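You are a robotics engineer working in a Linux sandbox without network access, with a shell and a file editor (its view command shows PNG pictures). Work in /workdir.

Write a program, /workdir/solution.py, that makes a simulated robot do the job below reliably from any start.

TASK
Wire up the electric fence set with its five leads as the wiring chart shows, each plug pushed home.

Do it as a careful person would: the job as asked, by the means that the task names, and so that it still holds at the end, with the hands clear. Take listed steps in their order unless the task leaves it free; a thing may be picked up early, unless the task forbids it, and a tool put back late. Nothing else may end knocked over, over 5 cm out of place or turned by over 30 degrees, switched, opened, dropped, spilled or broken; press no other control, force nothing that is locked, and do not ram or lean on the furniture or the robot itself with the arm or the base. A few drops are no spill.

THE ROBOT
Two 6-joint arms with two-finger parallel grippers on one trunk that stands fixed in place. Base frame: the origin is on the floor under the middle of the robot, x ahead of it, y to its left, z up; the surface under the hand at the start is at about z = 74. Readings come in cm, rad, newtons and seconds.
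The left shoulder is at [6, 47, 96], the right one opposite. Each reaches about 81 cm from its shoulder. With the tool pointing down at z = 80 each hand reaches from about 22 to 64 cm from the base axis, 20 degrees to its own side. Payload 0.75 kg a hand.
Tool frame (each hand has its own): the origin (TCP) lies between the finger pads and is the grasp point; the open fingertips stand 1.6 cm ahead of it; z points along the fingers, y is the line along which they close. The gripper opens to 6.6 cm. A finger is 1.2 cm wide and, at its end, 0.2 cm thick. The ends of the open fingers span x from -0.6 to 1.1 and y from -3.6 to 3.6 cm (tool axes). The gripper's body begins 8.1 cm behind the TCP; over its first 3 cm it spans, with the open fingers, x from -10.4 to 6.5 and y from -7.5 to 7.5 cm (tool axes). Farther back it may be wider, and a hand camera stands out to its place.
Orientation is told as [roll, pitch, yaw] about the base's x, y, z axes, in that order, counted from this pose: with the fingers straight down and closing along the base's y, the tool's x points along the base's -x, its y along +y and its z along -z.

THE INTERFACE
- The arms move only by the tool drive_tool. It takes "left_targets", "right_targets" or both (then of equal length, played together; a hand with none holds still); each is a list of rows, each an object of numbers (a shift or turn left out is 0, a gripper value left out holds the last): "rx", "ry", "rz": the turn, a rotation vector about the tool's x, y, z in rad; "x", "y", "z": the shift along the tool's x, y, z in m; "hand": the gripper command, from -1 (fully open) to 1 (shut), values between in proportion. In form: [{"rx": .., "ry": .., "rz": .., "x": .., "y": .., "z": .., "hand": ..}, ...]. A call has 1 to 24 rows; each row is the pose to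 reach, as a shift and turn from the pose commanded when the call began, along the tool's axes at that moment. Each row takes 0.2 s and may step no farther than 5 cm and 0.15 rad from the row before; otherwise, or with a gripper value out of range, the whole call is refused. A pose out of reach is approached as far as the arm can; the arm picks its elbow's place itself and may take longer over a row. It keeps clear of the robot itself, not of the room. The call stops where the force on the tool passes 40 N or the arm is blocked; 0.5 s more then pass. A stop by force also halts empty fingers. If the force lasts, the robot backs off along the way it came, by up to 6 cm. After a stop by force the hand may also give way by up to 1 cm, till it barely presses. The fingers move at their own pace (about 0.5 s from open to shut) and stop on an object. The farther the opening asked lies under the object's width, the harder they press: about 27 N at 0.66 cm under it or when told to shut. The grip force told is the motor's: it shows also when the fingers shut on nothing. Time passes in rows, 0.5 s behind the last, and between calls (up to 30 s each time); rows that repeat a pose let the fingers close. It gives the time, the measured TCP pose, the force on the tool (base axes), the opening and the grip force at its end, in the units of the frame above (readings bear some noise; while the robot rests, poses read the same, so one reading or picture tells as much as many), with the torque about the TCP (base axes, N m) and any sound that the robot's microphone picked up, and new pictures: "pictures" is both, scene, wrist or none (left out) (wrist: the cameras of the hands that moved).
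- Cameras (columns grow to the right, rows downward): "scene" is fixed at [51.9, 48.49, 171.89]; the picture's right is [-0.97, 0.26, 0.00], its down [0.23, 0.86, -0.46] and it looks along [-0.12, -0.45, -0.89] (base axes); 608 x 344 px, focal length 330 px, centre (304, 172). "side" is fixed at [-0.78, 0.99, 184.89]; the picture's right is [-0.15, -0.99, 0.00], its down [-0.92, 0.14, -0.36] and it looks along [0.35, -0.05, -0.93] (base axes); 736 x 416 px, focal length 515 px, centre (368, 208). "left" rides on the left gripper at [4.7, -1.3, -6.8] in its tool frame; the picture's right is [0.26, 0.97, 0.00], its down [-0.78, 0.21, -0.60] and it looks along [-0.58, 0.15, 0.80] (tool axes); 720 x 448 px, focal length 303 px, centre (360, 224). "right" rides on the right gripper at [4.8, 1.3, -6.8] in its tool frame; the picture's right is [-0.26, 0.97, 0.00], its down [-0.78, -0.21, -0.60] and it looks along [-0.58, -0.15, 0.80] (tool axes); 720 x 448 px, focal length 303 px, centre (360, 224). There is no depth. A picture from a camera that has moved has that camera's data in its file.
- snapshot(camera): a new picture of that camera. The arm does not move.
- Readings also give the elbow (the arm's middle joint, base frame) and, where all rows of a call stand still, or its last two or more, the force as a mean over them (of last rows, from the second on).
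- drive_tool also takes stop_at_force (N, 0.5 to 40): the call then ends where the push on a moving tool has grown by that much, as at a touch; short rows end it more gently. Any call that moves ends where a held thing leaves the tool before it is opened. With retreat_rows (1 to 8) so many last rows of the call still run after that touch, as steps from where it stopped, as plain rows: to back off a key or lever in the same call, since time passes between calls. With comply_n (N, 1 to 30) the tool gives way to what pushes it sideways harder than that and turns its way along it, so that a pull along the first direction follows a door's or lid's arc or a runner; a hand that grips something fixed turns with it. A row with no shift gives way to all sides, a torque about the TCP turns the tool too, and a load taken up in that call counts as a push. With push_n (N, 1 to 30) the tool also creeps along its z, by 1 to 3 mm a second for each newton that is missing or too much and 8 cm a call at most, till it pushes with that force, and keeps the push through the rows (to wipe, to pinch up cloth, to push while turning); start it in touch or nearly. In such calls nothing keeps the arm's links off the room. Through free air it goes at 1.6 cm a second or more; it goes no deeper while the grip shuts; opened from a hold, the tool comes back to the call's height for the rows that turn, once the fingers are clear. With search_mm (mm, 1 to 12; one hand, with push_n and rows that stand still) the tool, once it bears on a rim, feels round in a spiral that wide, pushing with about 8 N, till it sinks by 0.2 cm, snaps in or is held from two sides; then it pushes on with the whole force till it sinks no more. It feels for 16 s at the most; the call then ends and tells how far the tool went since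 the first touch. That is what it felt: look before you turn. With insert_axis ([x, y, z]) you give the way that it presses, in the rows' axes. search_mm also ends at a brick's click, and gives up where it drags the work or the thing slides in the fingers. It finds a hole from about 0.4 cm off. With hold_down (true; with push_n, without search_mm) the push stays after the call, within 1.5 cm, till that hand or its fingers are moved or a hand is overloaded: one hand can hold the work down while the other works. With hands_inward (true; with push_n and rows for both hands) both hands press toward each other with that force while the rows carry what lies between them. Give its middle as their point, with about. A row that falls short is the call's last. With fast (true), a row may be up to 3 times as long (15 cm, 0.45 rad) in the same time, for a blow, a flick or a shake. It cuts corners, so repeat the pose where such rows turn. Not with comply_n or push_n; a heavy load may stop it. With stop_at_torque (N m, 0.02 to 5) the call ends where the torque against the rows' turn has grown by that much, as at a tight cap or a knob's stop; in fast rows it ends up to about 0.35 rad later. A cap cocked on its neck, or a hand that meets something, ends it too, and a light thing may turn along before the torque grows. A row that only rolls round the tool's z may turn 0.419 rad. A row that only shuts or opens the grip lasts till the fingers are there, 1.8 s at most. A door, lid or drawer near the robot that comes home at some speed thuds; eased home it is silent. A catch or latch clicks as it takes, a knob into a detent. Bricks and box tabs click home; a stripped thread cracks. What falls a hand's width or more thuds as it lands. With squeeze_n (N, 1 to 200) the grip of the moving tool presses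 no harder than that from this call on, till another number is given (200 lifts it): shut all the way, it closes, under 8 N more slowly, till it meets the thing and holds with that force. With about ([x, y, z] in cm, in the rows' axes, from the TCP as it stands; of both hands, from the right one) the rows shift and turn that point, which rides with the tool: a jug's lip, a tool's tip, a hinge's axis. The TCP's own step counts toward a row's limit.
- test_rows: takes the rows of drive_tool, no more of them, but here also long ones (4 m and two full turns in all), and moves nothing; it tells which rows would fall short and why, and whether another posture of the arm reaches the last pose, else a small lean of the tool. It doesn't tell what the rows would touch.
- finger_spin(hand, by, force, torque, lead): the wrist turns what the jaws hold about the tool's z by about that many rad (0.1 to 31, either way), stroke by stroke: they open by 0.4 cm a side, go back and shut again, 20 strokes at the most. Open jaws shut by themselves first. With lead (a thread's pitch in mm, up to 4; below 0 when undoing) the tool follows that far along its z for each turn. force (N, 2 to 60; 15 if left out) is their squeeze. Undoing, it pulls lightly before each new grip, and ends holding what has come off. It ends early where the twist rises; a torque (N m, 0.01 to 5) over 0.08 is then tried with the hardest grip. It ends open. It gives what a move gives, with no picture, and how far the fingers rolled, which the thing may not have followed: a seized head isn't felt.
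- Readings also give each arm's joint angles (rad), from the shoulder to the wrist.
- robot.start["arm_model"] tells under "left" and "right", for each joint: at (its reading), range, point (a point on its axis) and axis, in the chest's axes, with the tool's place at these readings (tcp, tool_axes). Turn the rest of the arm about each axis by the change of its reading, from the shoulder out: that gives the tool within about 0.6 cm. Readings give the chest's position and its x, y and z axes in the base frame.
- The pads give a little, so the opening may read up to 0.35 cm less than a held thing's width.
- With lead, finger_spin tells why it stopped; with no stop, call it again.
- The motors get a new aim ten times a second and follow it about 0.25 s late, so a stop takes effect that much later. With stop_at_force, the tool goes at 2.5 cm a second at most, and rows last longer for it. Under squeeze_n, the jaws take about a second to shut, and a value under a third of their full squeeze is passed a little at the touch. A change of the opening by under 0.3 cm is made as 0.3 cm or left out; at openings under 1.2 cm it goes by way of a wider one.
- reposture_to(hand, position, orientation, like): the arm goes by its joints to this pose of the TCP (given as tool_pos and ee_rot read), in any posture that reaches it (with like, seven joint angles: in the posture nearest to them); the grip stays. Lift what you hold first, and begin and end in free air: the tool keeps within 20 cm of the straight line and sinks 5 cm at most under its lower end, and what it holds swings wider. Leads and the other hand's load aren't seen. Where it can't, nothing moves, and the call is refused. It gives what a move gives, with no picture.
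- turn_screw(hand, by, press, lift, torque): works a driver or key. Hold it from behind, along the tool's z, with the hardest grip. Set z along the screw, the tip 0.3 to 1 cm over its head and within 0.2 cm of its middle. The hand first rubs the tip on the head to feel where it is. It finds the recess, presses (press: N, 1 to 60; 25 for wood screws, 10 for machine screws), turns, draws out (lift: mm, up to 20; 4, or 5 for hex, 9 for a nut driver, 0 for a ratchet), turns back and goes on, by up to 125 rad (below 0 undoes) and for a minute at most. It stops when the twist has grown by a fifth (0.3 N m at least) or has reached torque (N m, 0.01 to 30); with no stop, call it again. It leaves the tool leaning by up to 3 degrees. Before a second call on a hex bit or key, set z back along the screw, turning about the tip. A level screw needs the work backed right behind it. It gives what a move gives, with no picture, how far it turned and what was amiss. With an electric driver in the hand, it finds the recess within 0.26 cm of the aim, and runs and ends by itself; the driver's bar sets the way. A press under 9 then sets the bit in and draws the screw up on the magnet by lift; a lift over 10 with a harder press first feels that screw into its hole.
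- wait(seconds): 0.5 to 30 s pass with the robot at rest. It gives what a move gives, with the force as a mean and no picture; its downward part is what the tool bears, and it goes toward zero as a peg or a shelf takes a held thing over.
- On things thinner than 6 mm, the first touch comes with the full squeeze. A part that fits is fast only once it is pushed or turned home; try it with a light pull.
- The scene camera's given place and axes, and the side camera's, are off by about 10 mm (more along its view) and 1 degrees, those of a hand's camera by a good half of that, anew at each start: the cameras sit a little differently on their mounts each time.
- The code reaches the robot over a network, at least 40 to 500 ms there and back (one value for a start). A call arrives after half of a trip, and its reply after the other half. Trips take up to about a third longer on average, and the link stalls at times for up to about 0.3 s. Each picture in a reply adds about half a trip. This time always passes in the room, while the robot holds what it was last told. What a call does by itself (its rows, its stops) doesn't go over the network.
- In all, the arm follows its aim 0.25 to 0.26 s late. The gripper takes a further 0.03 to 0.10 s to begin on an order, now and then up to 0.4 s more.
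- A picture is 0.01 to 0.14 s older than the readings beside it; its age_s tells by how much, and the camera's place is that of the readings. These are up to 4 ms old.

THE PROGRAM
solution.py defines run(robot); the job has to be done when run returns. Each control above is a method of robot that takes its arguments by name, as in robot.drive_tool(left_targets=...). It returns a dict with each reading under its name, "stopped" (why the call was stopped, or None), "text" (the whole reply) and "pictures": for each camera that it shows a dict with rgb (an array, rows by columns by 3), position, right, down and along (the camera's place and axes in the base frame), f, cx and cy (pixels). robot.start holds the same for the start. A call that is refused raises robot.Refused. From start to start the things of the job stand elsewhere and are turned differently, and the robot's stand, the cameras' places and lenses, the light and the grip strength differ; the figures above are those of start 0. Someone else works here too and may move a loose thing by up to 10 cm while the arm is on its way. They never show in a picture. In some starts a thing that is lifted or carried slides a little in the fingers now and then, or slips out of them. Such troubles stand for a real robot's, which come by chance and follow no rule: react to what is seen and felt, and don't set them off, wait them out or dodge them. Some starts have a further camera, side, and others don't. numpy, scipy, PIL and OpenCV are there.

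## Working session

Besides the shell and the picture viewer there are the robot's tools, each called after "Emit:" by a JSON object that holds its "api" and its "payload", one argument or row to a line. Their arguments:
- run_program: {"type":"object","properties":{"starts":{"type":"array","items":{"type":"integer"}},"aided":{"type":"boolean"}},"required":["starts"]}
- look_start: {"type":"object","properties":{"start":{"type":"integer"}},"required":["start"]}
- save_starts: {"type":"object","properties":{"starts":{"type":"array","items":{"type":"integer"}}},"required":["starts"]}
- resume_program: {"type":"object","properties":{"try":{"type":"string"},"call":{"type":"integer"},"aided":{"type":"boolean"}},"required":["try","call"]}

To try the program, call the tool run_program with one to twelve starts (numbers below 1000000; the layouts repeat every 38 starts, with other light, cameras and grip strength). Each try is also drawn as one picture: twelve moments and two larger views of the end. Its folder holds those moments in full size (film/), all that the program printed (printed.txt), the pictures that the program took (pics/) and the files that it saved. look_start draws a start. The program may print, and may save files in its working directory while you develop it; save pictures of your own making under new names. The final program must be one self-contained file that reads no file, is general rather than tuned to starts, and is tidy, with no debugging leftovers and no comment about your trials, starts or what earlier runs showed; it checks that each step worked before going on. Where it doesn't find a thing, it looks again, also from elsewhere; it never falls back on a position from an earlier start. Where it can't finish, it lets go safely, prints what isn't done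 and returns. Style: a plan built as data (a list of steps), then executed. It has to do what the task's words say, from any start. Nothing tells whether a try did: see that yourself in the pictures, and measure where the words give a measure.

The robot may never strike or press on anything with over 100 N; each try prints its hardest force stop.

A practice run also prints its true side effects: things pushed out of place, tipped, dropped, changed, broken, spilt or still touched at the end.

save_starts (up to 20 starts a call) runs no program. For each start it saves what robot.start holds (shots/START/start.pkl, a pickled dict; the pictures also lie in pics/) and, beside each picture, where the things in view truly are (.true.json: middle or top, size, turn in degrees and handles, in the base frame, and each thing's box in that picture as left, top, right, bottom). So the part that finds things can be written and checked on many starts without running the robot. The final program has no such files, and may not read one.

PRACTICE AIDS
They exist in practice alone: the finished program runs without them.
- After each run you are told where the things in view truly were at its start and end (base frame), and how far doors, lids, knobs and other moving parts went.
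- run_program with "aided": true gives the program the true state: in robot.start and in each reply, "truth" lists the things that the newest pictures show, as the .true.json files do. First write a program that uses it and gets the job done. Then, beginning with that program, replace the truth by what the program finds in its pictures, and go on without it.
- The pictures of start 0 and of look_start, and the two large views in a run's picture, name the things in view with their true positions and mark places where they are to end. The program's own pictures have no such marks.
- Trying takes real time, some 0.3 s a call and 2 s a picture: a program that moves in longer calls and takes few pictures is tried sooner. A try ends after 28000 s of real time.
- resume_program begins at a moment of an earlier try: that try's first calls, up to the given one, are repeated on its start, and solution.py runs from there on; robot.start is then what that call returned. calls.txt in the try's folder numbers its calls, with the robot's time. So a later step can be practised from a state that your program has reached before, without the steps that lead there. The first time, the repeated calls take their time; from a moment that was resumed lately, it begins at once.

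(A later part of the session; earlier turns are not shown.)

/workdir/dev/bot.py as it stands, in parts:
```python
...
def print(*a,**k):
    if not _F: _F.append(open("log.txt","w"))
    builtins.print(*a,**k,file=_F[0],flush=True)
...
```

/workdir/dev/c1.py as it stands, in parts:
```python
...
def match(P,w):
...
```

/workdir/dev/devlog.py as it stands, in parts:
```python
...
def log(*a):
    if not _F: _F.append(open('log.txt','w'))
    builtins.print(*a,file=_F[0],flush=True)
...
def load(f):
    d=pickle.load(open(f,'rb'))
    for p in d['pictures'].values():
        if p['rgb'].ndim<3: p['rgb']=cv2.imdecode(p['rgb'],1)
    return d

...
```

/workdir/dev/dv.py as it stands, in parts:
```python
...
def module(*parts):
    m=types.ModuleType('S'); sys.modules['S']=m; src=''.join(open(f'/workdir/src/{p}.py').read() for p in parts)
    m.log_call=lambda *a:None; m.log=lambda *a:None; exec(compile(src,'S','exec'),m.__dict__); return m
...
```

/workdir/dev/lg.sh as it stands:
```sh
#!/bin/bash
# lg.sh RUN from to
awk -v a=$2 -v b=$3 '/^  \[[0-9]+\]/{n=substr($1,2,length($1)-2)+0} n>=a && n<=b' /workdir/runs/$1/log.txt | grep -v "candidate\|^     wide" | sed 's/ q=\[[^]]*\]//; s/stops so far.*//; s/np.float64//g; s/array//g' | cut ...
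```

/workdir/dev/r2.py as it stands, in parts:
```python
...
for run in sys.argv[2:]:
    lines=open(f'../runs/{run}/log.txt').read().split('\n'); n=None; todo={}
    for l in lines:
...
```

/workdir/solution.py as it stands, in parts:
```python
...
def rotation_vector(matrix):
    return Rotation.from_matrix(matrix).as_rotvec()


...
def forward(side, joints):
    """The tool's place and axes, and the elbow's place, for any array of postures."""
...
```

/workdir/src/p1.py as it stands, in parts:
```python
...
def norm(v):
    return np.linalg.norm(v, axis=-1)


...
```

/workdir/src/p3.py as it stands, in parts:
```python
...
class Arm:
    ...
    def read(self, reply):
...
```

```bash
cd /workdir && dev/lg.sh 029_start2 345 366 | tail -32; python - <<'EOF'
import sys,glob; sys.path.insert(0,'/workdir/dev')
from devlog import load
for run,col,y in (('029_start2','blue',17),('029_start27','blue',17)):
    last=None
    for f in sorted(glob.glob(f'/workdir/runs/{run}/d/*.pkl')):
        d=load(f)
        for t in d.get('truth',[]):
            if t['name']==col+' jack plug' and abs(t['centre'][1]-y)<0.2 and abs(t['centre'][0]-50)<0.2 and t['centre']!=last: print(run,d['n'],t['centre'],t.get('tilt')); last=t['centre']
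EOF
```

```text
  [350] t=566 l n=1 p=[49.34 17.41 85.97] e=[ 0.35 -0.27  1.17] F=[ 1 -2  2] w=1.26   
   miss [-0.14  1.15 -2.45] held back 0.00
  [351] t=566 l n=1 p=[49.31 17.51 85.82] e=[ 0.2  -0.37  1.18] F=[ 1 -2  2] w=1.26   
   miss [ 0.29 -0.03 -0.93] held back 0.00
  [352] t=567 l n=1 p=[49.31 17.52 85.74] e=[ 0.2  -0.38  1.25] F=[ 0 -2  2] w=1.26   
   miss [ 0.23 -0.16 -0.14] held back 0.04
  [353] t=568 l n=1 p=[49.36 17.57 85.53] e=[-0.1   0.07  0.64] F=[-4  4  3] w=1.26   
   miss [-0.28 -0.47  1.96] held back 0.00
  [354] t=569 l n=1 p=[49.38 17.48 85.5 ] e=[0.07 0.18 0.81] F=[-5  7  4] w=1.26   
   miss [-0.37  0.48  2.28] held back 0.09
  [355] t=569 l n=1 p=[49.39 17.46 85.49] e=[ 0.42 -0.25  1.29] F=[-3  1  7] w=1.26   
   miss [-0.76  0.53  2.33] held back 0.20
  [356] t=570 l n=1 p=[49.34 17.5  85.37] e=[ 0.38 -0.21  1.19] F=[1 0 2] w=1.26   
   miss [-0.37  0.1   3.51] held back 0.20
   entry depth 0.35
  [357] t=572 l n=8 p=[49.34 17.5  84.01] e=[ 0.37 -0.21 -0.2 ] F=[-2  2  7] w=1.26   
   light push depth 1.72
  [358] t=573 l n=1 p=[49.34 17.5  83.99] e=[ 0.12 -0.13  0.88] F=[-2  1  7] w=1.26 PIC  
   held [1.62 0.06 2.17] back 1.71 depth 1.15 angle 53.4 skew 1.0 tip [4.02 0.11 3.95] 0.47
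  [359] t=577 l n=15 p=[49.55 17.61 82.74] e=[ 0.33 -0.02 -0.37] F=[-6  6 29] w=1.26   heard: snap
   push 26 front over hole [2.61 0.2  0.73] True
  [360] t=579 l n=8 p=[49.3  17.64 82.84] e=[-0.16 -0.09  0.94] F=[-2  2 11] w=1.26   
The blue plug in BATERIA 12 V is home.
  [361] t=581 l n=3 p=[49.29 17.63 82.84] e=[ 0.09 -0.13  0.85] F=[-1  2  0] w=2.56   
  [362] t=582 l n=3 p=[47.76 18.07 83.42] e=[-0.17  0.54 -1.56] F=[ 4 -3 -4] w=2.56   
  [363] t=583 l n=2 p=[47.91 17.4  84.31] e=[-0.36  0.29 -1.14] F=[ 0  1 -3] w=2.56   
  [364] t=585 l n=4 p=[43.9  17.04 87.09] e=[ 0.2  -0.01 -0.74] F=[ 4 -4 -4] w=2.56   
  [365] t=588 l n=15 p=[ 34.2   49.95 104.09] e=[ 0.26 -0.07 -0.67] F=[ 0  1 -4] w=2.56   
  [366] t=590 r n=7 p=[ 25.1  -32.69 104.54] e=[-0.25 -0.31  0.04] F=[-5 -4 -3] w=1.26 PIC  
found red [(([ 27.1 , -48.24,  74.69]), ([-0.1 , -0.99, -0.01]), (0.93)), (([ 30.6 , -14.97,  74.63]), ([0.1 , 0.99, 0.02]), (0.88))] expected [([ 30.81, -15.09,  74.62]), ([ 27.07, -48.18,  74.76])]
   truth [('red', [30.9, -14.3, 74.7], 174.0, 90), ('red', [27.1, -49.5, 74.7], 174.0, 90)]
plug in red ELETRIFICADOR CERCA right [ 30.6  -14.97  74.63]
029_start2 348 [50.0, 17.0, 84.0] 1
029_start2 358 [50.0, 16.9, 81.7] 1
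029_start2 366 [50.0, 17.0, 80.8] 1
029_start2 665 [50.0, 17.0, 80.9] 1
029_start27 873 [50.0, 17.0, 84.1] 1
029_start27 887 [50.0, 17.0, 81.5] 1
```

```bash
cd /workdir && dev/lg.sh 029_start27 876 903 | cut -c1-260; grep -h "^The" runs/029_start*/log.txt | grep -v "is home"
```

```text
  [876] t=1629 l n=1 p=[48.4  16.41 85.91] e=[ 0.18 -0.27  0.94] F=[0 0 2] w=1.27   
   miss [ 0.71 -1.27  0.24] held back 0.00
  [877] t=1630 l n=1 p=[48.56 16.24 85.98] e=[ 0.06 -0.05  0.82] F=[-4  5  0] w=1.27   
   miss [-0.79  0.66 -0.44] held back 0.07
  [878] t=1631 l n=1 p=[48.6  16.19 85.89] e=[ 0.38 -0.41  1.22] F=[ 2 -2  3] w=1.27   
   miss [-1.45  1.38  0.42] held back 0.10
  [879] t=1632 l n=1 p=[48.42 16.34 85.67] e=[-0.04  0.06 -0.91] F=[ 4 -5 -3] w=1.26   
   miss [ 0.48 -0.28  2.64] held back 0.00
   entry depth 0.26
  [880] t=1635 l n=8 p=[48.78 16.29 85.76] e=[ 0.38 -0.09 -0.62] F=[-2  2  8] w=1.27   
   light push depth 0.14
  [881] t=1639 l n=3 p=[48.78 16.41 84.87] e=[ 0.12 -0.02  0.05] F=[-3  1  4] w=1.24  stopped in row 3 (left hand): it sank and bears again, or is held from two sides; the commanded pose is now the me
   felt depth 1.01
  [882] t=1640 l n=1 p=[48.78 16.41 84.87] e=[ 0. -0.  0.] F=[-4  1  2] w=1.24 PIC  
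   held [1.78 0.06 2.3 ] back 1.84 depth 1.28 angle 56.5 skew 1.1 tip [4.27 0.12 3.94] 0.55
  [883] t=1644 l n=15 p=[48.9  16.47 82.26] e=[ 0.12  0.06 -2.61] F=[ 2  0 14] w=1.3   
   push 26 front over hole [ 5.89  1.15 -5.34] False
  [884] t=1647 l n=8 p=[48.92 16.44 82.25] e=[ 0.08 -0.13  0.79] F=[ 2 -1  7] w=1.27   
  [885] t=1651 l n=15 p=[49.14 16.45 81.49] e=[ 0.29 -0.09  0.05] F=[-2  6 32] w=1.08   
   push 30 front over hole [  8.51   0.89 -12.94] False
  [886] t=1653 l n=8 p=[49.19 16.45 81.55] e=[ 0.11 -0.09  0.84] F=[-5  2 10] w=1.06   
  [887] t=1654 l n=1 p=[49.19 16.45 81.55] e=[ 0.07 -0.1   0.8 ] F=[-7  2 12] w=1.06 PIC  
   held [2.09 0.02 2.82] back 1.94 depth 2.21 angle 71.4 skew 2.3 tip [4.92 0.15 3.77] 0.15
  [888] t=1656 l n=3 p=[49.15 16.22 81.61] e=[ 0.03 -0.33  0.86] F=[ 0 -3  9] w=2.22   
  [889] t=1658 l n=3 p=[48.58 16.71 81.76] e=[-0.51  0.66 -1.95] F=[ 2 -2 -3] w=2.26   
  [890] t=1659 l n=2 p=[48.46 16.58 82.25] e=[-0.5   0.65 -1.54] F=[ 0  0 -3] w=2.26   
  [891] t=1660 l n=1 p=[48.65 16.47 82.62] e=[-0.53  0.33 -1.22] F=[ 0  1 -3] w=2.26   
  [892] t=1662 l n=4 p=[48.76 16.38 82.82] e=[-0.35  0.15 -1.04] F=[-1 -1  0] w=1.27 PIC  
   regrip at height 0.00
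  [893] t=1666 l n=15 p=[49.   16.44 81.51] e=[-0.11  0.21 -2.35] F=[-13  11  31] w=1.27   
   push 28 front over hole [ 5.22 -0.11 -9.99] False
  [894] t=1669 l n=8 p=[48.92 16.46 81.59] e=[-0.02 -0.07  0.86] F=[-4  4 10] w=1.27   heard: snap
The blue plug in BATERIA 12 V is home.
  [895] t=1670 l n=3 p=[48.9  16.24 81.6 ] e=[ 0.05 -0.32  0.81] F=[-3  1 10] w=2.56   
  [896] t=1672 l n=3 p=[47.32 16.4  82.06] e=[-0.19  0.26 -1.63] F=[ 4 -4 -4] w=2.56   
  [897] t=1673 l n=2 p=[47.66 16.18 83.08] e=[-0.32  0.34 -0.98] F=[ 0  0 -3] w=2.56   
  [898] t=1675 l n=4 p=[43.51 15.9  85.73] e=[ 0.2   0.02 -0.67] F=[ 4 -4 -4] w=2.56   
  [899] t=1679 l n=16 p=[ 33.98  50.15 103.89] e=[ 0.04  0.13 -0.87] F=[ 0  0 -3] w=2.56   
```

```bash
cd /workdir && python - <<'EOF'
import sys,glob,re; sys.path.insert(0,'/workdir/dev')
from devlog import load
import numpy as np
for run in sorted(glob.glob('/workdir/runs/029_start*')):
    L=open(run+'/log.txt').read().split('\n'); n=None; out=[]
    for i,l in enumerate(L):
        m=re.match(r'  \[(\d+)\]',l)
        if m: n=int(m[1])
        if l.startswith('plug in'): col=l.split()[2]
        if l.startswith('   light push') or l.startswith('   felt'):
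            m=re.match(r'  \[(\d+)\].*n=1 .*PIC',L[i+1])
            if m:
                d=load(f'{run}/d/{int(m[1]):04d}.pkl'); p=np.array(d[d['side']+'_tool_pos'])
                T=[t for t in d['truth'] if t['name']==col+' jack plug' and np.linalg.norm(t['centre']-p)<5]
                held=[x for x in L[i+2:i+5] if x.startswith('   held')]
                P=[];k=i+2
                while not L[k].startswith(('The','TROUBLE','   entry')):
                    if L[k].startswith('   push'): P.append(re.sub(r' +',' ',L[k].replace('front over hole','').replace('push','').replace('True','S').replace('False','-')))
                    if 'regrip' in L[k]: P.append('R')
                    k+=1
                print(run[-7:],m[1],l.split()[0][:4],l.split()[-1],[(t['centre'][2],t.get('tilt')) for t in T],held[0][held[0].index('back'):held[0].index('skew')].replace('depth','d').replace('angle','a') if held else '',''.join(P))
EOF
```

```text
start12 40 ligh 1.82 [(81.7, 0)] back 1.34 d 1.48 a 55.7   26 [ 2.83 -0.78 -1.95] S
start12 135 ligh 1.74 [(81.8, 1)] back 1.45 d 1.13 a 61.3   26 [ 0.17 -0.62 -0.89] S
start12 168 ligh 1.09 [(82.5, 4)] back 1.21 d 1.18 a 57.6   26 [ 4.14 -0.42 17.76] - 30 [ 2.7 0.39 -4.82] S
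start12 234 ligh 1.84 [(81.7, 0)] back 1.91 d 1.18 a 55.7   26 [ 1.03 1.32 -2.03] S
start12 266 ligh 1.71 [(81.8, 1)] back 1.34 d 1.02 a 60.9   26 [ 0.93 1.16 -2.08] S
start12 474 felt 1.01 [(82.5, 4)] back 1.00 d 1.35 a 56.4   26 [ 5.49 -0.64 19.9 ] - 30 [ 2.54 -0.8 -0.74] S
start12 652 ligh 1.69 [(81.8, 1)] back 1.60 d 1.47 a 51.0   26 [ 3.79 -1. -0.57] S
start12 801 ligh 1.51 [(82.0, 1)] back 1.49 d 1.12 a 61.0   26 [ 1.21 0.83 -2.11] S
start12 832 ligh 1.24 [(82.3, 1)] back 0.90 d 1.16 a 62.1   26 [ 0.98 1.09 -1.79] S
start12 869 ligh 1.44 [(82.1, 1)] back 1.35 d 1.48 a 61.3   26 [ 2.42 -0.65 -2.53] S
_start2 41 ligh 1.74 [(81.8, 1)] back 1.05 d 1.37 a 60.8   26 [ 1.74 -0.11 -3.14] S
_start2 120 ligh 1.83 [(81.7, 1)] back 1.96 d 1.24 a 53.1   26 [ 3.27 -2.27 -2.28] S
_start2 155 ligh 1.07 [(82.4, 2)] back 1.41 d 1.20 a 63.2   26 [ 4.46 -0.45 17.88] - 30 [ 4.07 0.32 -7.25] S
_start2 307 felt 1.72 [(81.8, 1)] back 1.27 d 1.22 a 62.5   26 [2.6 1.55 0.33] -
_start2 358 ligh 1.72 [(81.7, 1)] back 1.71 d 1.15 a 53.4   26 [2.61 0.2 0.73] S
_start2 395 ligh 1.78 [(81.8, 1)] back 1.09 d 1.30 a 55.9   26 [ 0.7 -0.32 -2.19] S
_start2 475 ligh 1.37 [(82.2, 2)] back 0.97 d 1.60 a 47.7   26 [ 1.26 -0.98 -3.38] S
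_start2 506 ligh 1.54 [(82.0, 2)] back 1.40 d 1.21 a 60.1   26 [ 1.65 0.37 -1.47] S
_start2 614 ligh 1.09 [(82.5, 3)] back 0.70 d 1.22 a 55.7   26 [1.77 0.41 0.16] - 30 [ 2.04 0.36 -0.22] -R 28 [ 2.33 1.38 -7.72] S
_start2 742 ligh 1.69 [(81.8, 1)] back 1.13 d 1.01 a 50.6   26 [ 1.12 1.09 -0.29] S
start20 40 ligh 1.78 [(81.8, 1)] back 1.29 d 1.34 a 60.0   26 [ 1.6 -2.11 -5.59] S
start20 74 ligh 1.19 [(82.3, 1)] back 1.38 d 1.40 a 61.8   26 [ 1.11 -2.5 -1.11] S
start20 106 ligh 1.15 [(82.4, 2)] back 1.24 d 1.16 a 59.1   26 [ 2.05 -1.35 -5.36] S
start20 224 ligh 1.77 [(81.8, 1)] back 1.45 d 1.13 a 56.3   26 [ 1.75 -0.08 -2.45] S
start20 327 ligh 1.17 [(82.3, 2)] back 1.86 d 1.12 a 55.8   26 [-0.21 -0.39 4.11] - 30 [ 1.7 -0.73 -3.12] S
start20 361 ligh 1.47 [(82.0, 2)] back 1.40 d 0.99 a 57.8   26 [ 1.2 0.62 -1.37] S
start20 445 ligh 1.14 [(82.4, 2)] back 1.75 d 0.91 a 58.8   26 [5.2 0.82 9.3 ] - 30 [ 4.4 0.5 -11.36] -R 28 [ 2.04 1.48 -1.84] S
start20 505 ligh 1.18 [(82.3, 1)] back 1.30 d 1.53 a 54.9   26 [ 0.8 -2.54 -0.99] S
start20 599 ligh 1.16 [(82.4, 2)] back 1.60 d 1.36 a 54.8   26 [ 6.59 -1.31 10.43] - 30 [ 6.73 -2.7 -9.69] -R 28 [ 4.8 -2.64 -9.07] S
start27 80 ligh 1.79 [(81.7, 1)] back 1.28 d 1.21 a 61.7   26 [ 0.85 0.07 -3.59] S
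start27 147 ligh 1.18 [(82.3, 2)] back 1.70 d 1.30 a 55.6   26 [-1.03 0.6 -3.54] S
start27 181 ligh 1.83 [(81.7, 0)] back 0.97 d 1.49 a 49.5   26 [ 4.58 0.02 -3.05] S
start27 366 ligh 1.23 [(82.3, 1)] back 1.09 d 1.27 a 56.7   26 [ 1.31 0.46 -3.59] S
start27 439 felt 1.80 [(81.7, 1)] back 1.50 d 1.65 a 55.4  
start27 452 ligh 1.21 [(82.3, 2)] back 1.57 d 1.44 a 60.2   26 [ 1.09 0.1 -4.23] S
start27 485 ligh 1.20 [(82.3, 2)] back 1.28 d 1.09 a 62.2   26 [ 0.47 -0.24 -3.05] S
start27 666 ligh 1.21 [(82.4, 1)] back 1.22 d 1.37 a 62.0   26 [ 3.73 -0.73 -4.9 ] S
start27 774 ligh 1.10 [(82.5, 3)] back 1.45 d 1.61 a 57.4   26 [ 4.41 1. -2.62] S
start27 834 ligh 1.26 [(82.3, 2)] back 1.82 d 1.49 a 54.0   26 [ 3.31 -1.3 -5.68] -
start27 882 felt 1.01 [(82.6, 5)] back 1.84 d 1.28 a 56.5   26 [ 5.89 1.15 -5.34] - 30 [ 8.51 0.89 -12.94] -R 28 [ 5.22 -0.11 -9.99] -
_start4 59 ligh 1.21 [(82.4, 2)] back 1.21 d 1.55 a 51.9   26 [ 3.66 1.17 15.13] - 30 [ 0.52 1.36 -6.98] S
_start4 145 ligh 1.80 [(81.8, 1)] back 1.41 d 1.53 a 59.9   26 [ 2.38 0.44 -3.95] S
_start4 182 ligh 1.76 [(81.8, 1)] back 1.31 d 1.22 a 59.9   26 [ 1.64 0.81 -2.7 ] S
_start4 233 ligh 1.80 [(81.7, 1)] back 1.67 d 0.93 a 53.2   26 [ 0.46 2.72 -3.25] S
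_start4 268 ligh 1.13 [(82.4, 2)] back 1.19 d 1.37 a 56.7   26 [ 2.81 0.71 -2.77] S
_start4 421 ligh 1.81 [(81.8, 1)] back 1.17 d 1.59 a 57.1   26 [ 0.38 2. -3.53] S
_start4 469 ligh 1.25 [(82.3, 3)] back 1.47 d 1.50 a 54.4   26 [ 2.95 0.82 15.75] - 30 [ 2.74 1.77 -8.46] S
_start4 533 ligh 1.39 [(82.0, 1)] back 0.86 d 1.52 a 53.3   26 [ 0.6 2.12 -1.96] S
_start5 46 ligh 1.69 [(81.9, 1)] back 1.29 d 1.32 a 61.3   26 [ 1.66 -0.15 -5.01] S
_start5 184 ligh 1.20 [(82.3, 1)] back 1.23 d 1.36 a 64.0   26 [ 1.21 -0.71 -0.55] S
_start5 236 felt 1.01 [(82.6, 5)] back 1.42 d 1.12 a 51.9   26 [ 4.76 2.22 19.09] - 30 [ 0.95 1.35 -3.21] S
_start5 279 ligh 1.35 [(81.9, 1)] back 1.21 d 1.18 a 55.5   26 [ 1.64 -0.92 11.01] -
_start5 325 ligh 0.93 [(82.5, 4)] back 1.77 d 1.20 a 54.0   26 [ 5.7 -0.36 -3.32] - 30 [ 6.88 -0.8 -8.25] S
_start5 364 ligh 1.64 [(82.0, 0)] back 1.45 d 1.09 a 56.7   26 [ 0.92 -0.57 -3.38] S
_start5 558 ligh 1.26 [(82.3, 2)] back 1.44 d 1.31 a 61.5   26 [ 2.28 -0.75 -2.81] S
_start5 589 ligh 1.74 [(81.8, 2)] back 1.50 d 0.93 a 60.8   26 [ 1.87 -0.49 -2.92] S
_start5 728 ligh 1.31 [(82.3, 1)] back 1.35 d 1.42 a 51.2   26 [ 2.58 -2.58 -7.95] S
_start5 776 ligh 1.16 [(82.4, 2)] back 1.52 d 1.26 a 55.4   26 [ 3.39 -1.81 15.39] - 30 [ 3.04 -1.53 -7.06] S
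_start7 61 felt 1.06 [(82.5, 4)] back 1.70 d 1.07 a 58.5   26 [ 3.95 2.09 17.42] - 30 [ 2.71 3.56 -9.28] S
_start7 143 ligh 1.14 [(82.4, 2)] back 1.48 d 0.87 a 64.6   26 [ 2.95 0.43 -4.34] - 30 [ 3.57 0.64 -6.35] -R 28 [ 0.84 -1.71 -6.53] S
_start7 188 ligh 1.51 [(82.0, 1)] back 1.05 d 1.33 a 55.5   26 [ 4.58 -0.41 -1.04] S
_start7 258 ligh 1.69 [(81.8, 1)] back 1.16 d 1.36 a 60.7   26 [ 1.64 0.22 -2.61] S
_start7 296 felt 1.92 [(81.6, 0)] back 1.25 d 1.38 a 53.6   26 [ 4.6 3.27 -1.57] S
_start7 348 ligh 1.12 [(82.4, 2)] back 1.28 d 1.34 a 49.8   26 [ 5.16 1.75 11.73] - 30 [ 6.14 2.39 -1.5 ] S
_start7 391 felt 1.11 [(82.3, 4)] back 1.07 d 1.31 a 56.4   26 [ 6.01 1.12 14.61] - 30 [ 7.15 1.38 -3.55] -R 28 [ 6.84 1.9 -8.33] S
_start7 441 ligh 1.17 [(82.3, 2)] back 2.02 d 1.40 a 55.8   26 [ 6.92 1.41 16.89] - 30 [ 6.31 2.2 -3.11] S
_start7 473 ligh 1.15 [(82.3, 2)] back 1.25 d 1.31 a 55.2   26 [ 5.21 0.86 16.51] - 30 [ 4.39 1.14 -2.06] S
_start7 612 ligh 1.66 [(81.8, 2)] back 1.54 d 1.19 a 52.8   26 [4.37 1.43 0.28] S
_start9 78 ligh 1.06 [(82.5, 4)] back 1.37 d 1.27 a 61.5   26 [ 3.66 0.28 17.73] - 30 [ 1.05 0.1 -4.11] S
_start9 225 ligh 1.22 [(81.9, 1)] back 1.99 d 0.91 a 54.2   26 [2.08 0.72 8.26] -
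_start9 269 ligh 1.21 [(82.3, 3)] back 1.15 d 1.38 a 62.5   26 [ 1.5 -2.25 -1.04] S
_start9 322 ligh 1.55 [(82.0, 1)] back 1.44 d 1.15 a 54.0   26 [ 2.01 -2.72 -1.72] S
_start9 466 ligh 0.96 [(82.5, 3)] back 0.83 d 0.85 a 53.7   26 [ 3.05 -5.09 17.44] - 30 [-0.01 -5.29 0.29] -R 28 [ 4.55 -6.6 -3.56] S
_start9 513 ligh 1.29 [(82.3, 2)] back 1.34 d 1.14 a 62.1   26 [ 2.06 0.41 -2.12] S
_start9 584 ligh 1.58 [(81.8, 1)] back 1.39 d 1.30 a 61.3   26 [ 1.6 -0.6 -2.08] S
_start9 651 ligh 1.17 [(82.4, 1)] back 1.28 d 0.74 a 58.4   26 [ 2.95 -1.72 -2.34] S
```

```bash
cd /workdir && cat > dev/p1.py <<'EOF'
from dv import *
import re
S=module('p1','p2','p3'); np.set_printoptions(precision=1,suppress=True,linewidth=200)
def calls(run):
    out=[]
    for l in open(run+'/log.txt'):
        m=re.match(r'  \[(\d+)\] t=\d+ (\w) n=(\d+) p=\[([^]]*)\] e=\[([^]]*)\] F=\[([^]]*)\] w=([\d.]+) q=\[([^]]*)\]',l)
        if m: out.append(dict(n=int(m[1]),side={'l':'left','r':'right'}[m[2]],rows=int(m[3]),p=np.array(m[4].split(),float),F=np.array(m[6].split(),float),q=np.array(m[8].split(),float),after=[],l=l))
        elif out: out[-1]['after'].append(l)
    return out
for run in sys.argv[1:]:
    C=calls('../runs/'+run)
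    for i,c in enumerate(C):
        if any(a.startswith('   entry') for a in c['after']):
            R0=S.forward(c['side'],c['q'])[1]; s=f"{c['n']} {c['side'][0]} F0{c['F']}"
            for d in C[i+1:i+7]:
                if d['rows'] in (8,15):
                    R=S.forward(d['side'],d['q'])[1]; s+=f" |{d['rows']} dp{(d['p']-c['p'])*10} rot{np.degrees(S.rotation_vector(R@R0.T))} F{d['F']}"+(' S' if 'snap' in d['l'] else '')
                    if 'snap' in d['l']: break
            print(re.sub(r' +',' ',s.replace('. ',' ').replace('.]',']').replace('[ ','[')))
EOF
cd dev && python p1.py 029_start7 029_start12
```

```text
59 l F0[-2 0 10] |15 dp[ 2 2.2 -11.7] rot[-0.4 -5.5 0.3] F[-10 8 26] |8 dp[-3.8 2.8 -16.2] rot[-0.3 -3.6 -0.3] F[3 0 6] |15 dp[-0.4 3.9 -38.8] rot[-0.3 -8 0.2] F[-14 10 32] S
141 l F0[-4 5 2] |8 dp[2.1 -0.2 -8 ] rot[0.4 -0.3 0.6] F[-5 4 7] |15 dp[ 2.7 1 -31.5] rot[-1.1 -3.4 -0 ] F[5 1 16] |8 dp[ 1.9 0.8 -31.7] rot[0 -1.8 0.3] F[2 0 9] |15 dp[ 3 1 -33.6] rot[-0.2 -4.1 0.5] F[-7 7 6] |8 dp[ 3 1.1 -33.8] rot[-0.8 -4.8 0.3] F[-5 5 4]
186 r F0[2 2 3] |8 dp[ 0.1 0.4 -12.2] rot[0 -0.6 -0.2] F[1 0 6] |15 dp[ 2 0 -29] rot[-0.5 -4.4 -1.2] F[-8 0 28] S
256 r F0[0 -2 2] |8 dp[ 0.3 0.6 -12 ] rot[-0.2 -0.5 0.2] F[-4 -3 7] |15 dp[ 1.2 0.1 -28.1] rot[0.6 -3.8 -0.5] F[7 -1 16] S
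294 l F0[-6 1 7] |15 dp[-1 3.1 -31.7] rot[-0.4 -8 0.4] F[-10 10 24] S
346 r F0[-5 -5 4] |8 dp[1.1 0 -8.6] rot[0.6 0.2 -0.7] F[-6 -4 7] |15 dp[ 3.6 -0.1 -16.3] rot[3.2 -3.4 -1.1] F[-2 -4 27] |8 dp[ 1.5 -0.7 -21 ] rot[1.7 -0.9 -0.4] F[-2 -4 9] |15 dp[ 4.3 0.3 -29.7] rot[3.7 -4.2 -1.4] F[-2 -2 29] S
389 r F0[-2 1 7] |15 dp[ 3.6 0.9 -15.3] rot[-0.1 -5.1 -0.3] F[-5 -3 26] |8 dp[ 1.2 1.3 -22.6] rot[-0.2 -3.1 -0.4] F[-6 -2 11] |15 dp[ 4.2 1.2 -33.8] rot[0.5 -7 -1.3] F[-8 1 6] |8 dp[ 4 1.3 -33.5] rot[0.5 -7 -1.3] F[-4 0 5]
439 r F0[-1 -1 1] |8 dp[2 0.9 -8.7] rot[-0.9 -0.5 0.3] F[-5 -4 9] |15 dp[ 5.2 1 -11.3] rot[0.9 -4.6 0.2] F[-9 -5 28] |8 dp[ 1.6 1.1 -18.7] rot[-0.3 -2.8 0.5] F[-6 -4 10] |15 dp[ 3.2 1.5 -31.9] rot[0.9 -6.9 -0.1] F[-4 -4 28] S
471 r F0[1 0 2] |8 dp[0.4 0.4 -7.1] rot[-0.1 -0.1 -0.4] F[-7 -5 9] |15 dp[ 2.5 0.4 -10.1] rot[0.6 -3.9 -0.2] F[-8 -7 27] |8 dp[-1 -0.5 -16.6] rot[0.5 -2.3 -0 ] F[1 -2 8] |15 dp[ 0.9 0.4 -29.1] rot[1.6 -6.5 -0.6] F[-12 -10 30] S
610 r F0[0 0 1] |8 dp[-0.4 0.7 -14.1] rot[-0.5 0.1 0.3] F[-4 -3 5] |15 dp[ 1.5 0.9 -27.9] rot[0.9 -4.2 0.2] F[-13 -8 26] S
38 l F0[1 -1 2] |8 dp[ 0.1 -0.3 -14.7] rot[-0.2 -0 -0.5] F[-4 -1 9] |15 dp[-0.2 -0.7 -29.1] rot[-0.6 -3.9 -1.6] F[-3 -1 29] S
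133 l F0[-1 -1 4] |8 dp[-0.5 0.1 -14.4] rot[0.3 -0.3 -0.2] F[-2 -2 5] |15 dp[-0.7 0.1 -28.5] rot[-1.5 -3.3 -1.1] F[-4 0 27] S
166 r F0[-6 -1 4] |8 dp[2.4 -0.2 -8.5] rot[-0.5 -0.5 1.1] F[-9 -2 11] |15 dp[ 2.5 -0.8 -10.8] rot[0.1 -5.8 0.8] F[-7 -3 32] |8 dp[-1.7 -0.3 -16.9] rot[-0.2 -2.1 1.7] F[-5 -1 9] |15 dp[ 0.4 -0.1 -33.7] rot[0.2 -7.4 0.4] F[-6 -3 35] S
232 r F0[2 1 3] |8 dp[ 0.6 0.3 -15 ] rot[-0.4 0.5 0.6] F[-2 0 8] |15 dp[ 0.2 0.7 -29.3] rot[-0.1 -3.1 0.6] F[-3 -3 27] S
264 r F0[-6 -2 3] |8 dp[ 0.5 0 -14.1] rot[0.3 -0.7 -0.1] F[-4 -1 5] |15 dp[ 0.4 0.9 -30 ] rot[0.2 -5.4 -0.5] F[-7 -4 31] S
471 l F0[-7 9 4] |8 dp[1.3 -0.4 0.2] rot[-1 -0.9 0.3] F[-4 2 9] |15 dp[3 -0.1 -9.1] rot[-2.2 -5.2 -0.2] F[-5 3 26] |8 dp[-0.6 0.9 -13.1] rot[-2.1 -3.2 -0.2] F[5 -6 6] |15 dp[ 0.1 -0.1 -29.7] rot[-2.5 -4.8 -0.8] F[-7 8 30] S
650 l F0[0 -1 2] |8 dp[ 0.8 -0.8 -14.5] rot[-0.1 -0.2 0 ] F[-1 2 4] |15 dp[ 0.9 0 -28.9] rot[-2.9 -3.3 -0.8] F[4 -6 17] S
799 r F0[-3 -5 2] |8 dp[ 0 0.8 -12 ] rot[-0.6 -0.2 0.4] F[-4 -3 4] |15 dp[-0.2 0.5 -29.6] rot[1.2 -4.3 0.8] F[-2 -4 26] S
830 r F0[-3 -5 3] |8 dp[0.2 0.7 -9.2] rot[-0.1 -0.3 0.6] F[-3 -3 8] |15 dp[-0.1 0.6 -29.6] rot[0.9 -4.6 0.6] F[-4 -4 26] S
867 l F0[2 -1 3] |8 dp[ 0.4 -0.6 -11.9] rot[-0.3 -0.4 -0.4] F[0 0 6] |15 dp[ 1.1 -0.6 -30.6] rot[-1.5 -4.4 -0.3] F[-4 0 27] S
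```

```bash
cd /workdir && dev/lg.sh 024_start2 291 300 | cut -c1-200; dev/lg.sh 024_start7 316 324| cut -c1-200;  dev/lg.sh 029_start2 612 631 | cut -c1-200; dev/lg.sh 029_start9 224 228; dev/lg.sh 029_start5 278 282
```

```text
  [291] t=450 l n=1 p=[49.63  6.88 83.96] e=[0.08 0.04 0.44] F=[-2  4  2] w=1.26   
   miss [ 0.17 -0.09  5.61] held back 0.00
   entry depth 0.56
  [292] t=452 l n=8 p=[49.67  6.82 83.31] e=[ 0.13 -0.04 -0.18] F=[-5  4  7] w=1.26   
   light push depth 1.20
  [293] t=456 l n=15 p=[49.79  6.99 81.46] e=[ 0.15  0.11 -1.18] F=[-7  7 24] w=1.26   
   push 24 front over hole [ 2.21  0.36 -0.15] False
  [294] t=459 l n=15 p=[49.77  7.03 81.43] e=[-0.01  0.01  0.57] F=[-2  3 31] w=1.28   
   push 28 front over hole [ 2.51  0.55 -0.16] False
  [295] t=461 l n=8 p=[49.75  7.01 81.46] e=[-0.01 -0.04  0.61] F=[ 0 -1 12] w=1.26   
  [296] t=463 l n=3 p=[49.62  6.76 81.5 ] e=[-0.12 -0.27  0.63] F=[ 2 -4 10] w=2.5   
  [297] t=464 l n=3 p=[48.43  7.72 81.53] e=[ 0.3   0.91 -1.71] F=[ 8 -5  1] w=2.56   
  [298] t=465 l n=3 p=[47.47  6.92 81.69] e=[-0.85  0.44 -1.95] F=[-1  2 -2] w=2.56   
  [299] t=466 l n=2 p=[47.96  6.87 81.85] e=[-0.52  0.28 -1.71] F=[-1  1 -4] w=2.56   
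  [300] t=467 l n=4 p=[43.46  6.84 84.13] e=[ 0.16 -0.14 -0.33] F=[ 3 -6 -4] w=2.56 PIC  
   truth [('yel', [50.0, 27.5, 80.5], -82.0, 0), ('yel', [50.0, 6.2, 80.7], 39.0, 1)]
yellow plug in REGULADOR SOL: NOT home
  [316] t=502 l n=1 p=[59.08 12.73 83.71] e=[-0.12 -0.    0.19] F=[-4  2  2] w=1.26   
   miss [ 0.59 -0.02  8.85] held back 0.00
   entry depth 0.88
  [317] t=504 l n=8 p=[59.17 12.73 83.29] e=[-0.03 -0.   -0.23] F=[ 2 -1  4] w=1.26   
   light push depth 1.30
  [318] t=508 l n=15 p=[59.15 12.8  81.7 ] e=[ 0.07  0.01 -0.78] F=[-6  9 25] w=1.26   
   push 24 front over hole [0.86 0.7  1.24] False
  [319] t=511 l n=15 p=[59.14 12.82 81.61] e=[ 0.07 -0.04  0.66] F=[ 4  4 30] w=1.26   
   push 28 front over hole [1.06 0.7  0.51] False
  [320] t=513 l n=8 p=[59.04 12.69 81.74] e=[-0.03 -0.19  0.87] F=[ 3  2 13] w=1.3   
  [321] t=515 l n=3 p=[58.99 12.97 81.55] e=[0.04 0.22 0.58] F=[-4  7 12] w=2.38   
  [322] t=516 l n=3 p=[57.53 13.35 81.63] e=[-0.13  0.44 -1.99] F=[ 9 -5  0] w=2.59   
  [323] t=517 l n=3 p=[56.99 12.97 81.74] e=[-0.94  0.32 -2.35] F=[ 0  0 -3] w=2.59   
  [324] t=518 l n=3 p=[57.32 12.86 82.8 ] e=[-0.78 -0.04 -1.28] F=[-1  0 -3] w=2.59   
  [612] t=948 r n=1 p=[48.71 -3.75 84.42] e=[0.39 0.21 1.37] F=[1 1 3] w=1.26   
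   miss [-0.73  0.14  3.09] held back 0.28
   entry depth 0.31
  [613] t=950 r n=8 p=[48.78 -3.7  83.63] e=[0.42 0.25 0.53] F=[-5 -4 10] w=1.26   
   light push depth 1.09
  [614] t=951 r n=1 p=[48.78 -3.69 83.63] e=[0.09 0.13 1.02] F=[-4 -5 10] w=1.26 PIC  
   held [ 0.83 -0.04  1.61] back 0.70 depth 1.22 angle 55.7 skew 0.2 tip [ 3.3  -0.03  3.3 ] 0.43
  [615] t=955 r n=15 p=[48.82 -3.78 81.7 ] e=[ 0.13  0.04 -0.91] F=[-2 -3 29] w=1.26   
   push 26 front over hole [1.77 0.41 0.16] False
  [616] t=957 r n=8 p=[48.82 -3.83 81.75] e=[0.06 0.04 0.98] F=[-1 -1 10] w=1.26   
  [617] t=960 r n=15 p=[48.77 -3.8  81.61] e=[0.01 0.13 0.8 ] F=[-1 -6 31] w=1.26   
   push 30 front over hole [ 2.04  0.36 -0.22] False
  [618] t=963 r n=8 p=[48.79 -3.83 81.68] e=[0.07 0.05 0.97] F=[-2 -2 12] w=1.26   
  [619] t=963 r n=1 p=[48.79 -3.83 81.68] e=[0.05 0.09 0.91] F=[-1 -2 13] w=1.26 PIC  
   held [ 0.73 -0.06  1.54] back 0.57 depth 1.23 angle 56.6 skew -1.3 tip [ 3.23 -0.13  3.19] 0.23
  [620] t=966 r n=3 p=[48.81 -3.85 81.72] e=[0.07 0.07 0.95] F=[ 0 -1  1] w=2.26   
  [621] t=967 r n=3 p=[48.86 -4.13 81.89] e=[-0.39 -0.62 -2.22] F=[2 2 2] w=2.32   
  [622] t=968 r n=2 p=[48.66 -4.24 81.94] e=[-0.36 -0.83 -2.2 ] F=[-1 -1 -2] w=2.26   
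  [623] t=969 r n=2 p=[48.79 -3.81 82.43] e=[-0.24 -0.58 -1.74] F=[-2  0 -3] w=2.26   
  [624] t=970 r n=4 p=[48.84 -3.77 82.51] e=[-0.16 -0.5  -1.3 ] F=[0 0 0] w=1.26 PIC  
   regrip at height 0.14
  [625] t=974 r n=15 p=[48.97 -3.82 81.81] e=[-0.03 -0.55 -2.  ] F=[-4 -7 23] w=1.26   heard: snap
   push 28 front over hole [ 2.33  1.38 -7.72] True
  [626] t=976 r n=8 p=[48.9  -3.87 81.84] e=[-0.    0.05  0.97] F=[ 0 -4  7] w=1.26   
The black plug in REGULADOR CARGA is home.
  [627] t=978 r n=3 p=[48.88 -3.83 81.87] e=[0.06 0.14 0.99] F=[-1 -1  0] w=2.56   
  [628] t=979 r n=3 p=[47.14 -4.08 81.84] e=[-0.34 -0.21 -2.24] F=[ 5  7 -4] w=2.56   
  [629] t=980 r n=3 p=[47.69 -4.1  83.04] e=[-0.28 -0.38 -1.57] F=[ 0 -1 -4] w=2.56   
  [630] t=982 r n=4 p=[43.54 -4.1  85.97] e=[ 0.18  0.14 -0.57] F=[ 4  6 -4] w=2.56   
  [631] t=985 r n=15 p=[ 33.77 -50.11 103.78] e=[-0.17 -0.09 -0.98] F=[ 1  0 -4] w=2.56   
  [224] t=385 r n=8 p=[49.47  5.13 84.42] e=[0.11 0.45 0.68] F=[-5 -9  8] w=1.26   
   light push depth 1.22
  [225] t=386 r n=1 p=[49.48  5.1  84.09] e=[0.12 0.09 0.87] F=[-1 -4  5] w=1.26 PIC  
   held [1.86 0.05 2.08] back 1.99 depth 0.91 angle 54.2 skew 0.3 tip [4.29 0.06 3.82] 0.52
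  [226] t=390 r n=15 p=[49.63  5.03 83.46] e=[0.27 0.02 0.24] F=[ 3  0 24] w=1.26   
   push 26 front over hole [2.08 0.72 8.26] False
  [227] t=392 r n=8 p=[49.44  4.97 82.62] e=[-0.09  0.05  0.29] F=[6 5 8] w=1.26   heard: snap
The yellow plug in REGULADOR SOL is home.
  [228] t=394 r n=3 p=[49.14  4.67 81.54] e=[-0.19 -0.19  0.05] F=[2 1 5] w=2.56   
  [278] t=435 l n=8 p=[49.76 -3.29 83.8 ] e=[ 0.11 -0.46  0.44] F=[-2  4  5] w=1.25   
   light push depth 1.35
  [279] t=436 l n=1 p=[49.77 -3.29 83.68] e=[ 0.11 -0.12  1.01] F=[-2  3  5] w=1.25 PIC  
   held [1.25 0.01 1.86] back 1.21 depth 1.18 angle 55.5 skew 0.3 tip [3.71 0.02 3.56] 0.51
  [280] t=440 l n=15 p=[49.97 -3.29 83.21] e=[ 0.31 -0.12  0.54] F=[-8  9 28] w=1.25   
   push 26 front over hole [ 1.64 -0.92 11.01] False
  [281] t=442 l n=8 p=[49.81 -3.24 82.31] e=[-0.07 -0.06  0.19] F=[-1  4  8] w=1.25   heard: snap
The blue plug in REGULADOR BAT is home.
  [282] t=444 l n=3 p=[49.8  -3.24 82.3 ] e=[ 0.08 -0.11  1.06] F=[0 0 0] w=2.57   
```

```bash
cd /workdir; wc -l src/*.py; cat src/p1.py
```

```text
  148 src/p1.py
  464 src/p2.py
  163 src/p3.py
  194 src/p4.py
  535 src/p5.py
   23 src/x_exp.py
   13 src/x_k.py
   27 src/x_sing.py
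    9 src/x_survey.py
 1576 total
"""Wire up the electric fence set: five leads, ten plugs, each pushed home.

Lengths are in cm and angles in rad unless a name says otherwise. Everything is found with the
hand cameras. A plug is picked with the gripper leaning back over its cord, stood upright, lined
up with the socket in the picture, lowered into the hole and pushed until it snaps.
"""
import collections
import contextlib
import copy
import itertools
from dataclasses import dataclass, replace

import cv2
import numpy as np
from scipy.optimize import least_squares
from scipy.spatial.transform import Rotation

# ------------------------------------------------------------------------------------- geometry

X_AXIS, Y_AXIS, Z_AXIS = np.eye(3)
FINGERS_DOWN = np.diag([-1.0, 1.0, -1.0])


def norm(v):
    return np.linalg.norm(v, axis=-1)


def unit(v):
    return v / norm(v)[..., None]


def dot(a, b):
    return (a * b).sum(-1, keepdims=True)


def rotation(vector):
    return Rotation.from_rotvec(vector).as_matrix()


def rotation_vector(matrix):
    return Rotation.from_matrix(matrix).as_rotvec()


def grid(*spans):
    """All combinations of the given values, one a row."""
    return np.array(list(itertools.product(*spans)), float)


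def about(axis, angle):
    """Rotation matrices about the coordinate axis 0, 1 or 2, for any array of angles."""
    i, j = (axis + 1) % 3, (axis + 2) % 3
    matrix = np.zeros(np.shape(angle) + (3, 3))
    matrix[..., axis, axis] = 1
    matrix[..., i, i] = matrix[..., j, j] = np.cos(angle)
    matrix[..., j, i] = np.sin(angle)
    matrix[..., i, j] = -np.sin(angle)
    return matrix


def turn_onto(a, b):
    """The shortest rotation that takes the direction a to the direction b."""
    axis = np.cross(a, b)
    return rotation(axis / (norm(axis) + 1e-12) * np.arctan2(norm(axis), a @ b))


def tilted(axis, by):
    """The direction axis, tilted by two small angles."""
    first = unit(np.cross(axis, Z_AXIS if abs(axis[2]) < 0.7 else Y_AXIS))
    return unit(axis + by[..., :1] * first + by[..., 1:] * np.cross(axis, first))


def heading(angle):
    return np.stack([np.cos(angle), np.sin(angle), np.zeros_like(angle)], -1)


def facing(yaw_degrees, pitch_degrees):
    return about(2, np.radians(yaw_degrees)) @ about(1, np.radians(pitch_degrees)) @ FINGERS_DOWN


# ----------------------------------------------------------------------------------- kinematics

UPPER_ARM, ELBOW_BEND, FOREARM, HAND = np.hypot(30, 6), np.arctan2(6, 30), 30.0, 20.0
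SHOULDER = {"left": np.array([6.0, 47, 96]), "right": np.array([6.0, -47, 96])}
JOINT_SIGN = {"left": np.array([-1, 1, 1, -1, 1, -1]), "right": np.ones(6)}
# The wrist is kept bent to one side, since the arm cannot be steered through a straight wrist.
JOINT_LOW = np.array([-3.054, -1.815, 0.035, -3.054, 0.14, -3.054])
JOINT_HIGH = np.array([3.054, 1.222, 3.107, 3.054, 2.199, 3.054])
JOINT_PLAY = np.array([3, 18.5, 8, 3, 4, 0.5]) * 1e-3  # how far friction holds a joint back


def forward(side, joints):
    """The tool's place and axes, and the elbow's place, for any array of postures."""
    q = np.moveaxis(joints * JOINT_SIGN[side], -1, 0)
    waist = about(2, q[0])
    elbow = SHOULDER[side] + UPPER_ARM * (waist @ about(1, q[1] + ELBOW_BEND))[..., 2]
    forearm = waist @ about(1, q[1] + q[2])
    axes = forearm @ about(2, q[3]) @ about(1, q[4]) @ about(2, q[5])
    return elbow + FOREARM * forearm[..., 2] + HAND * axes[..., 2], axes, elbow


def inverse(side, place, axes):
    """The postures for any array of tool poses; NaN where one is too far."""
    wrist = place - HAND * axes[..., 2] - SHOULDER[side]
    span = norm(wrist)
    span = np.where((span > 12) & (span < UPPER_ARM + FOREARM - 0.05), span, np.nan)
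    slope = np.arctan2(norm(wrist[..., :2]), wrist[..., 2])
    waist = np.arctan2(wrist[..., 1], wrist[..., 0])
    upper = slope - np.arccos((UPPER_ARM**2 + span**2 - FOREARM**2) / (2 * UPPER_ARM * span))
    lower = slope + np.arccos((FOREARM**2 + span**2 - UPPER_ARM**2) / (2 * FOREARM * span))
    rest = np.swapaxes(about(2, waist) @ about(1, lower), -1, -2) @ axes
    joints = [waist, upper - ELBOW_BEND, lower - upper + ELBOW_BEND,
              np.arctan2(rest[..., 1, 2], rest[..., 0, 2]),
              np.arccos(np.clip(rest[..., 2, 2], -1, 1)),
              np.arctan2(rest[..., 2, 1], -rest[..., 2, 0])]
    return np.stack(np.broadcast_arrays(*joints), -1) * JOINT_SIGN[side]


def joint_room(joints):
    """How far the joints are from their nearest limit; negative for an impossible posture."""
    return np.nan_to_num(np.minimum(joints - JOINT_LOW, JOINT_HIGH - joints).min(-1), nan=-1.0)


def wrist_turn(one, other):
    """How far the wrist's joints turn between postures; very far for an impossible one."""
    return np.nan_to_num(abs(one - other)[..., 3:].sum(-1), nan=1e4)


def jacobian(side, joints, point=np.zeros(3)):
    """How a point of the tool shifts, and how the tool turns, with each joint."""
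    place, axes, _ = forward(side, joints + 1e-5 * np.eye(7, 6))
    spot = place + axes @ point
    return np.hstack([spot[:6] - spot[6], rotation_vector(axes[:6] @ axes[6].T)]).T / 1e-5


def swing(side, start, end, count=24):
    """Postures from start to end: the tool point goes straight, the wrist joints turn evenly."""
    share = np.linspace(0, 1, count + 1)[:, None]
    first, last = forward(side, np.array([start, end]))[0]
    wanted, joints = first + share * (last - first), start + share * (end - start)
    for _ in range(8):
        place = forward(side, joints[:, None] + 1e-4 * np.eye(4, 6) * [[1], [1], [1], [0]])[0]
        slope = (place[:, :3] - place[:, 3:]) / 1e-4
        normal = slope @ np.swapaxes(slope, 1, 2) + 4 * np.eye(3)
        step = np.linalg.solve(normal, slope @ (wanted - place[:, 3])[..., None])[..., 0]
        joints[:, :3] += np.clip(step, -0.25, 0.25)
    return joints
```

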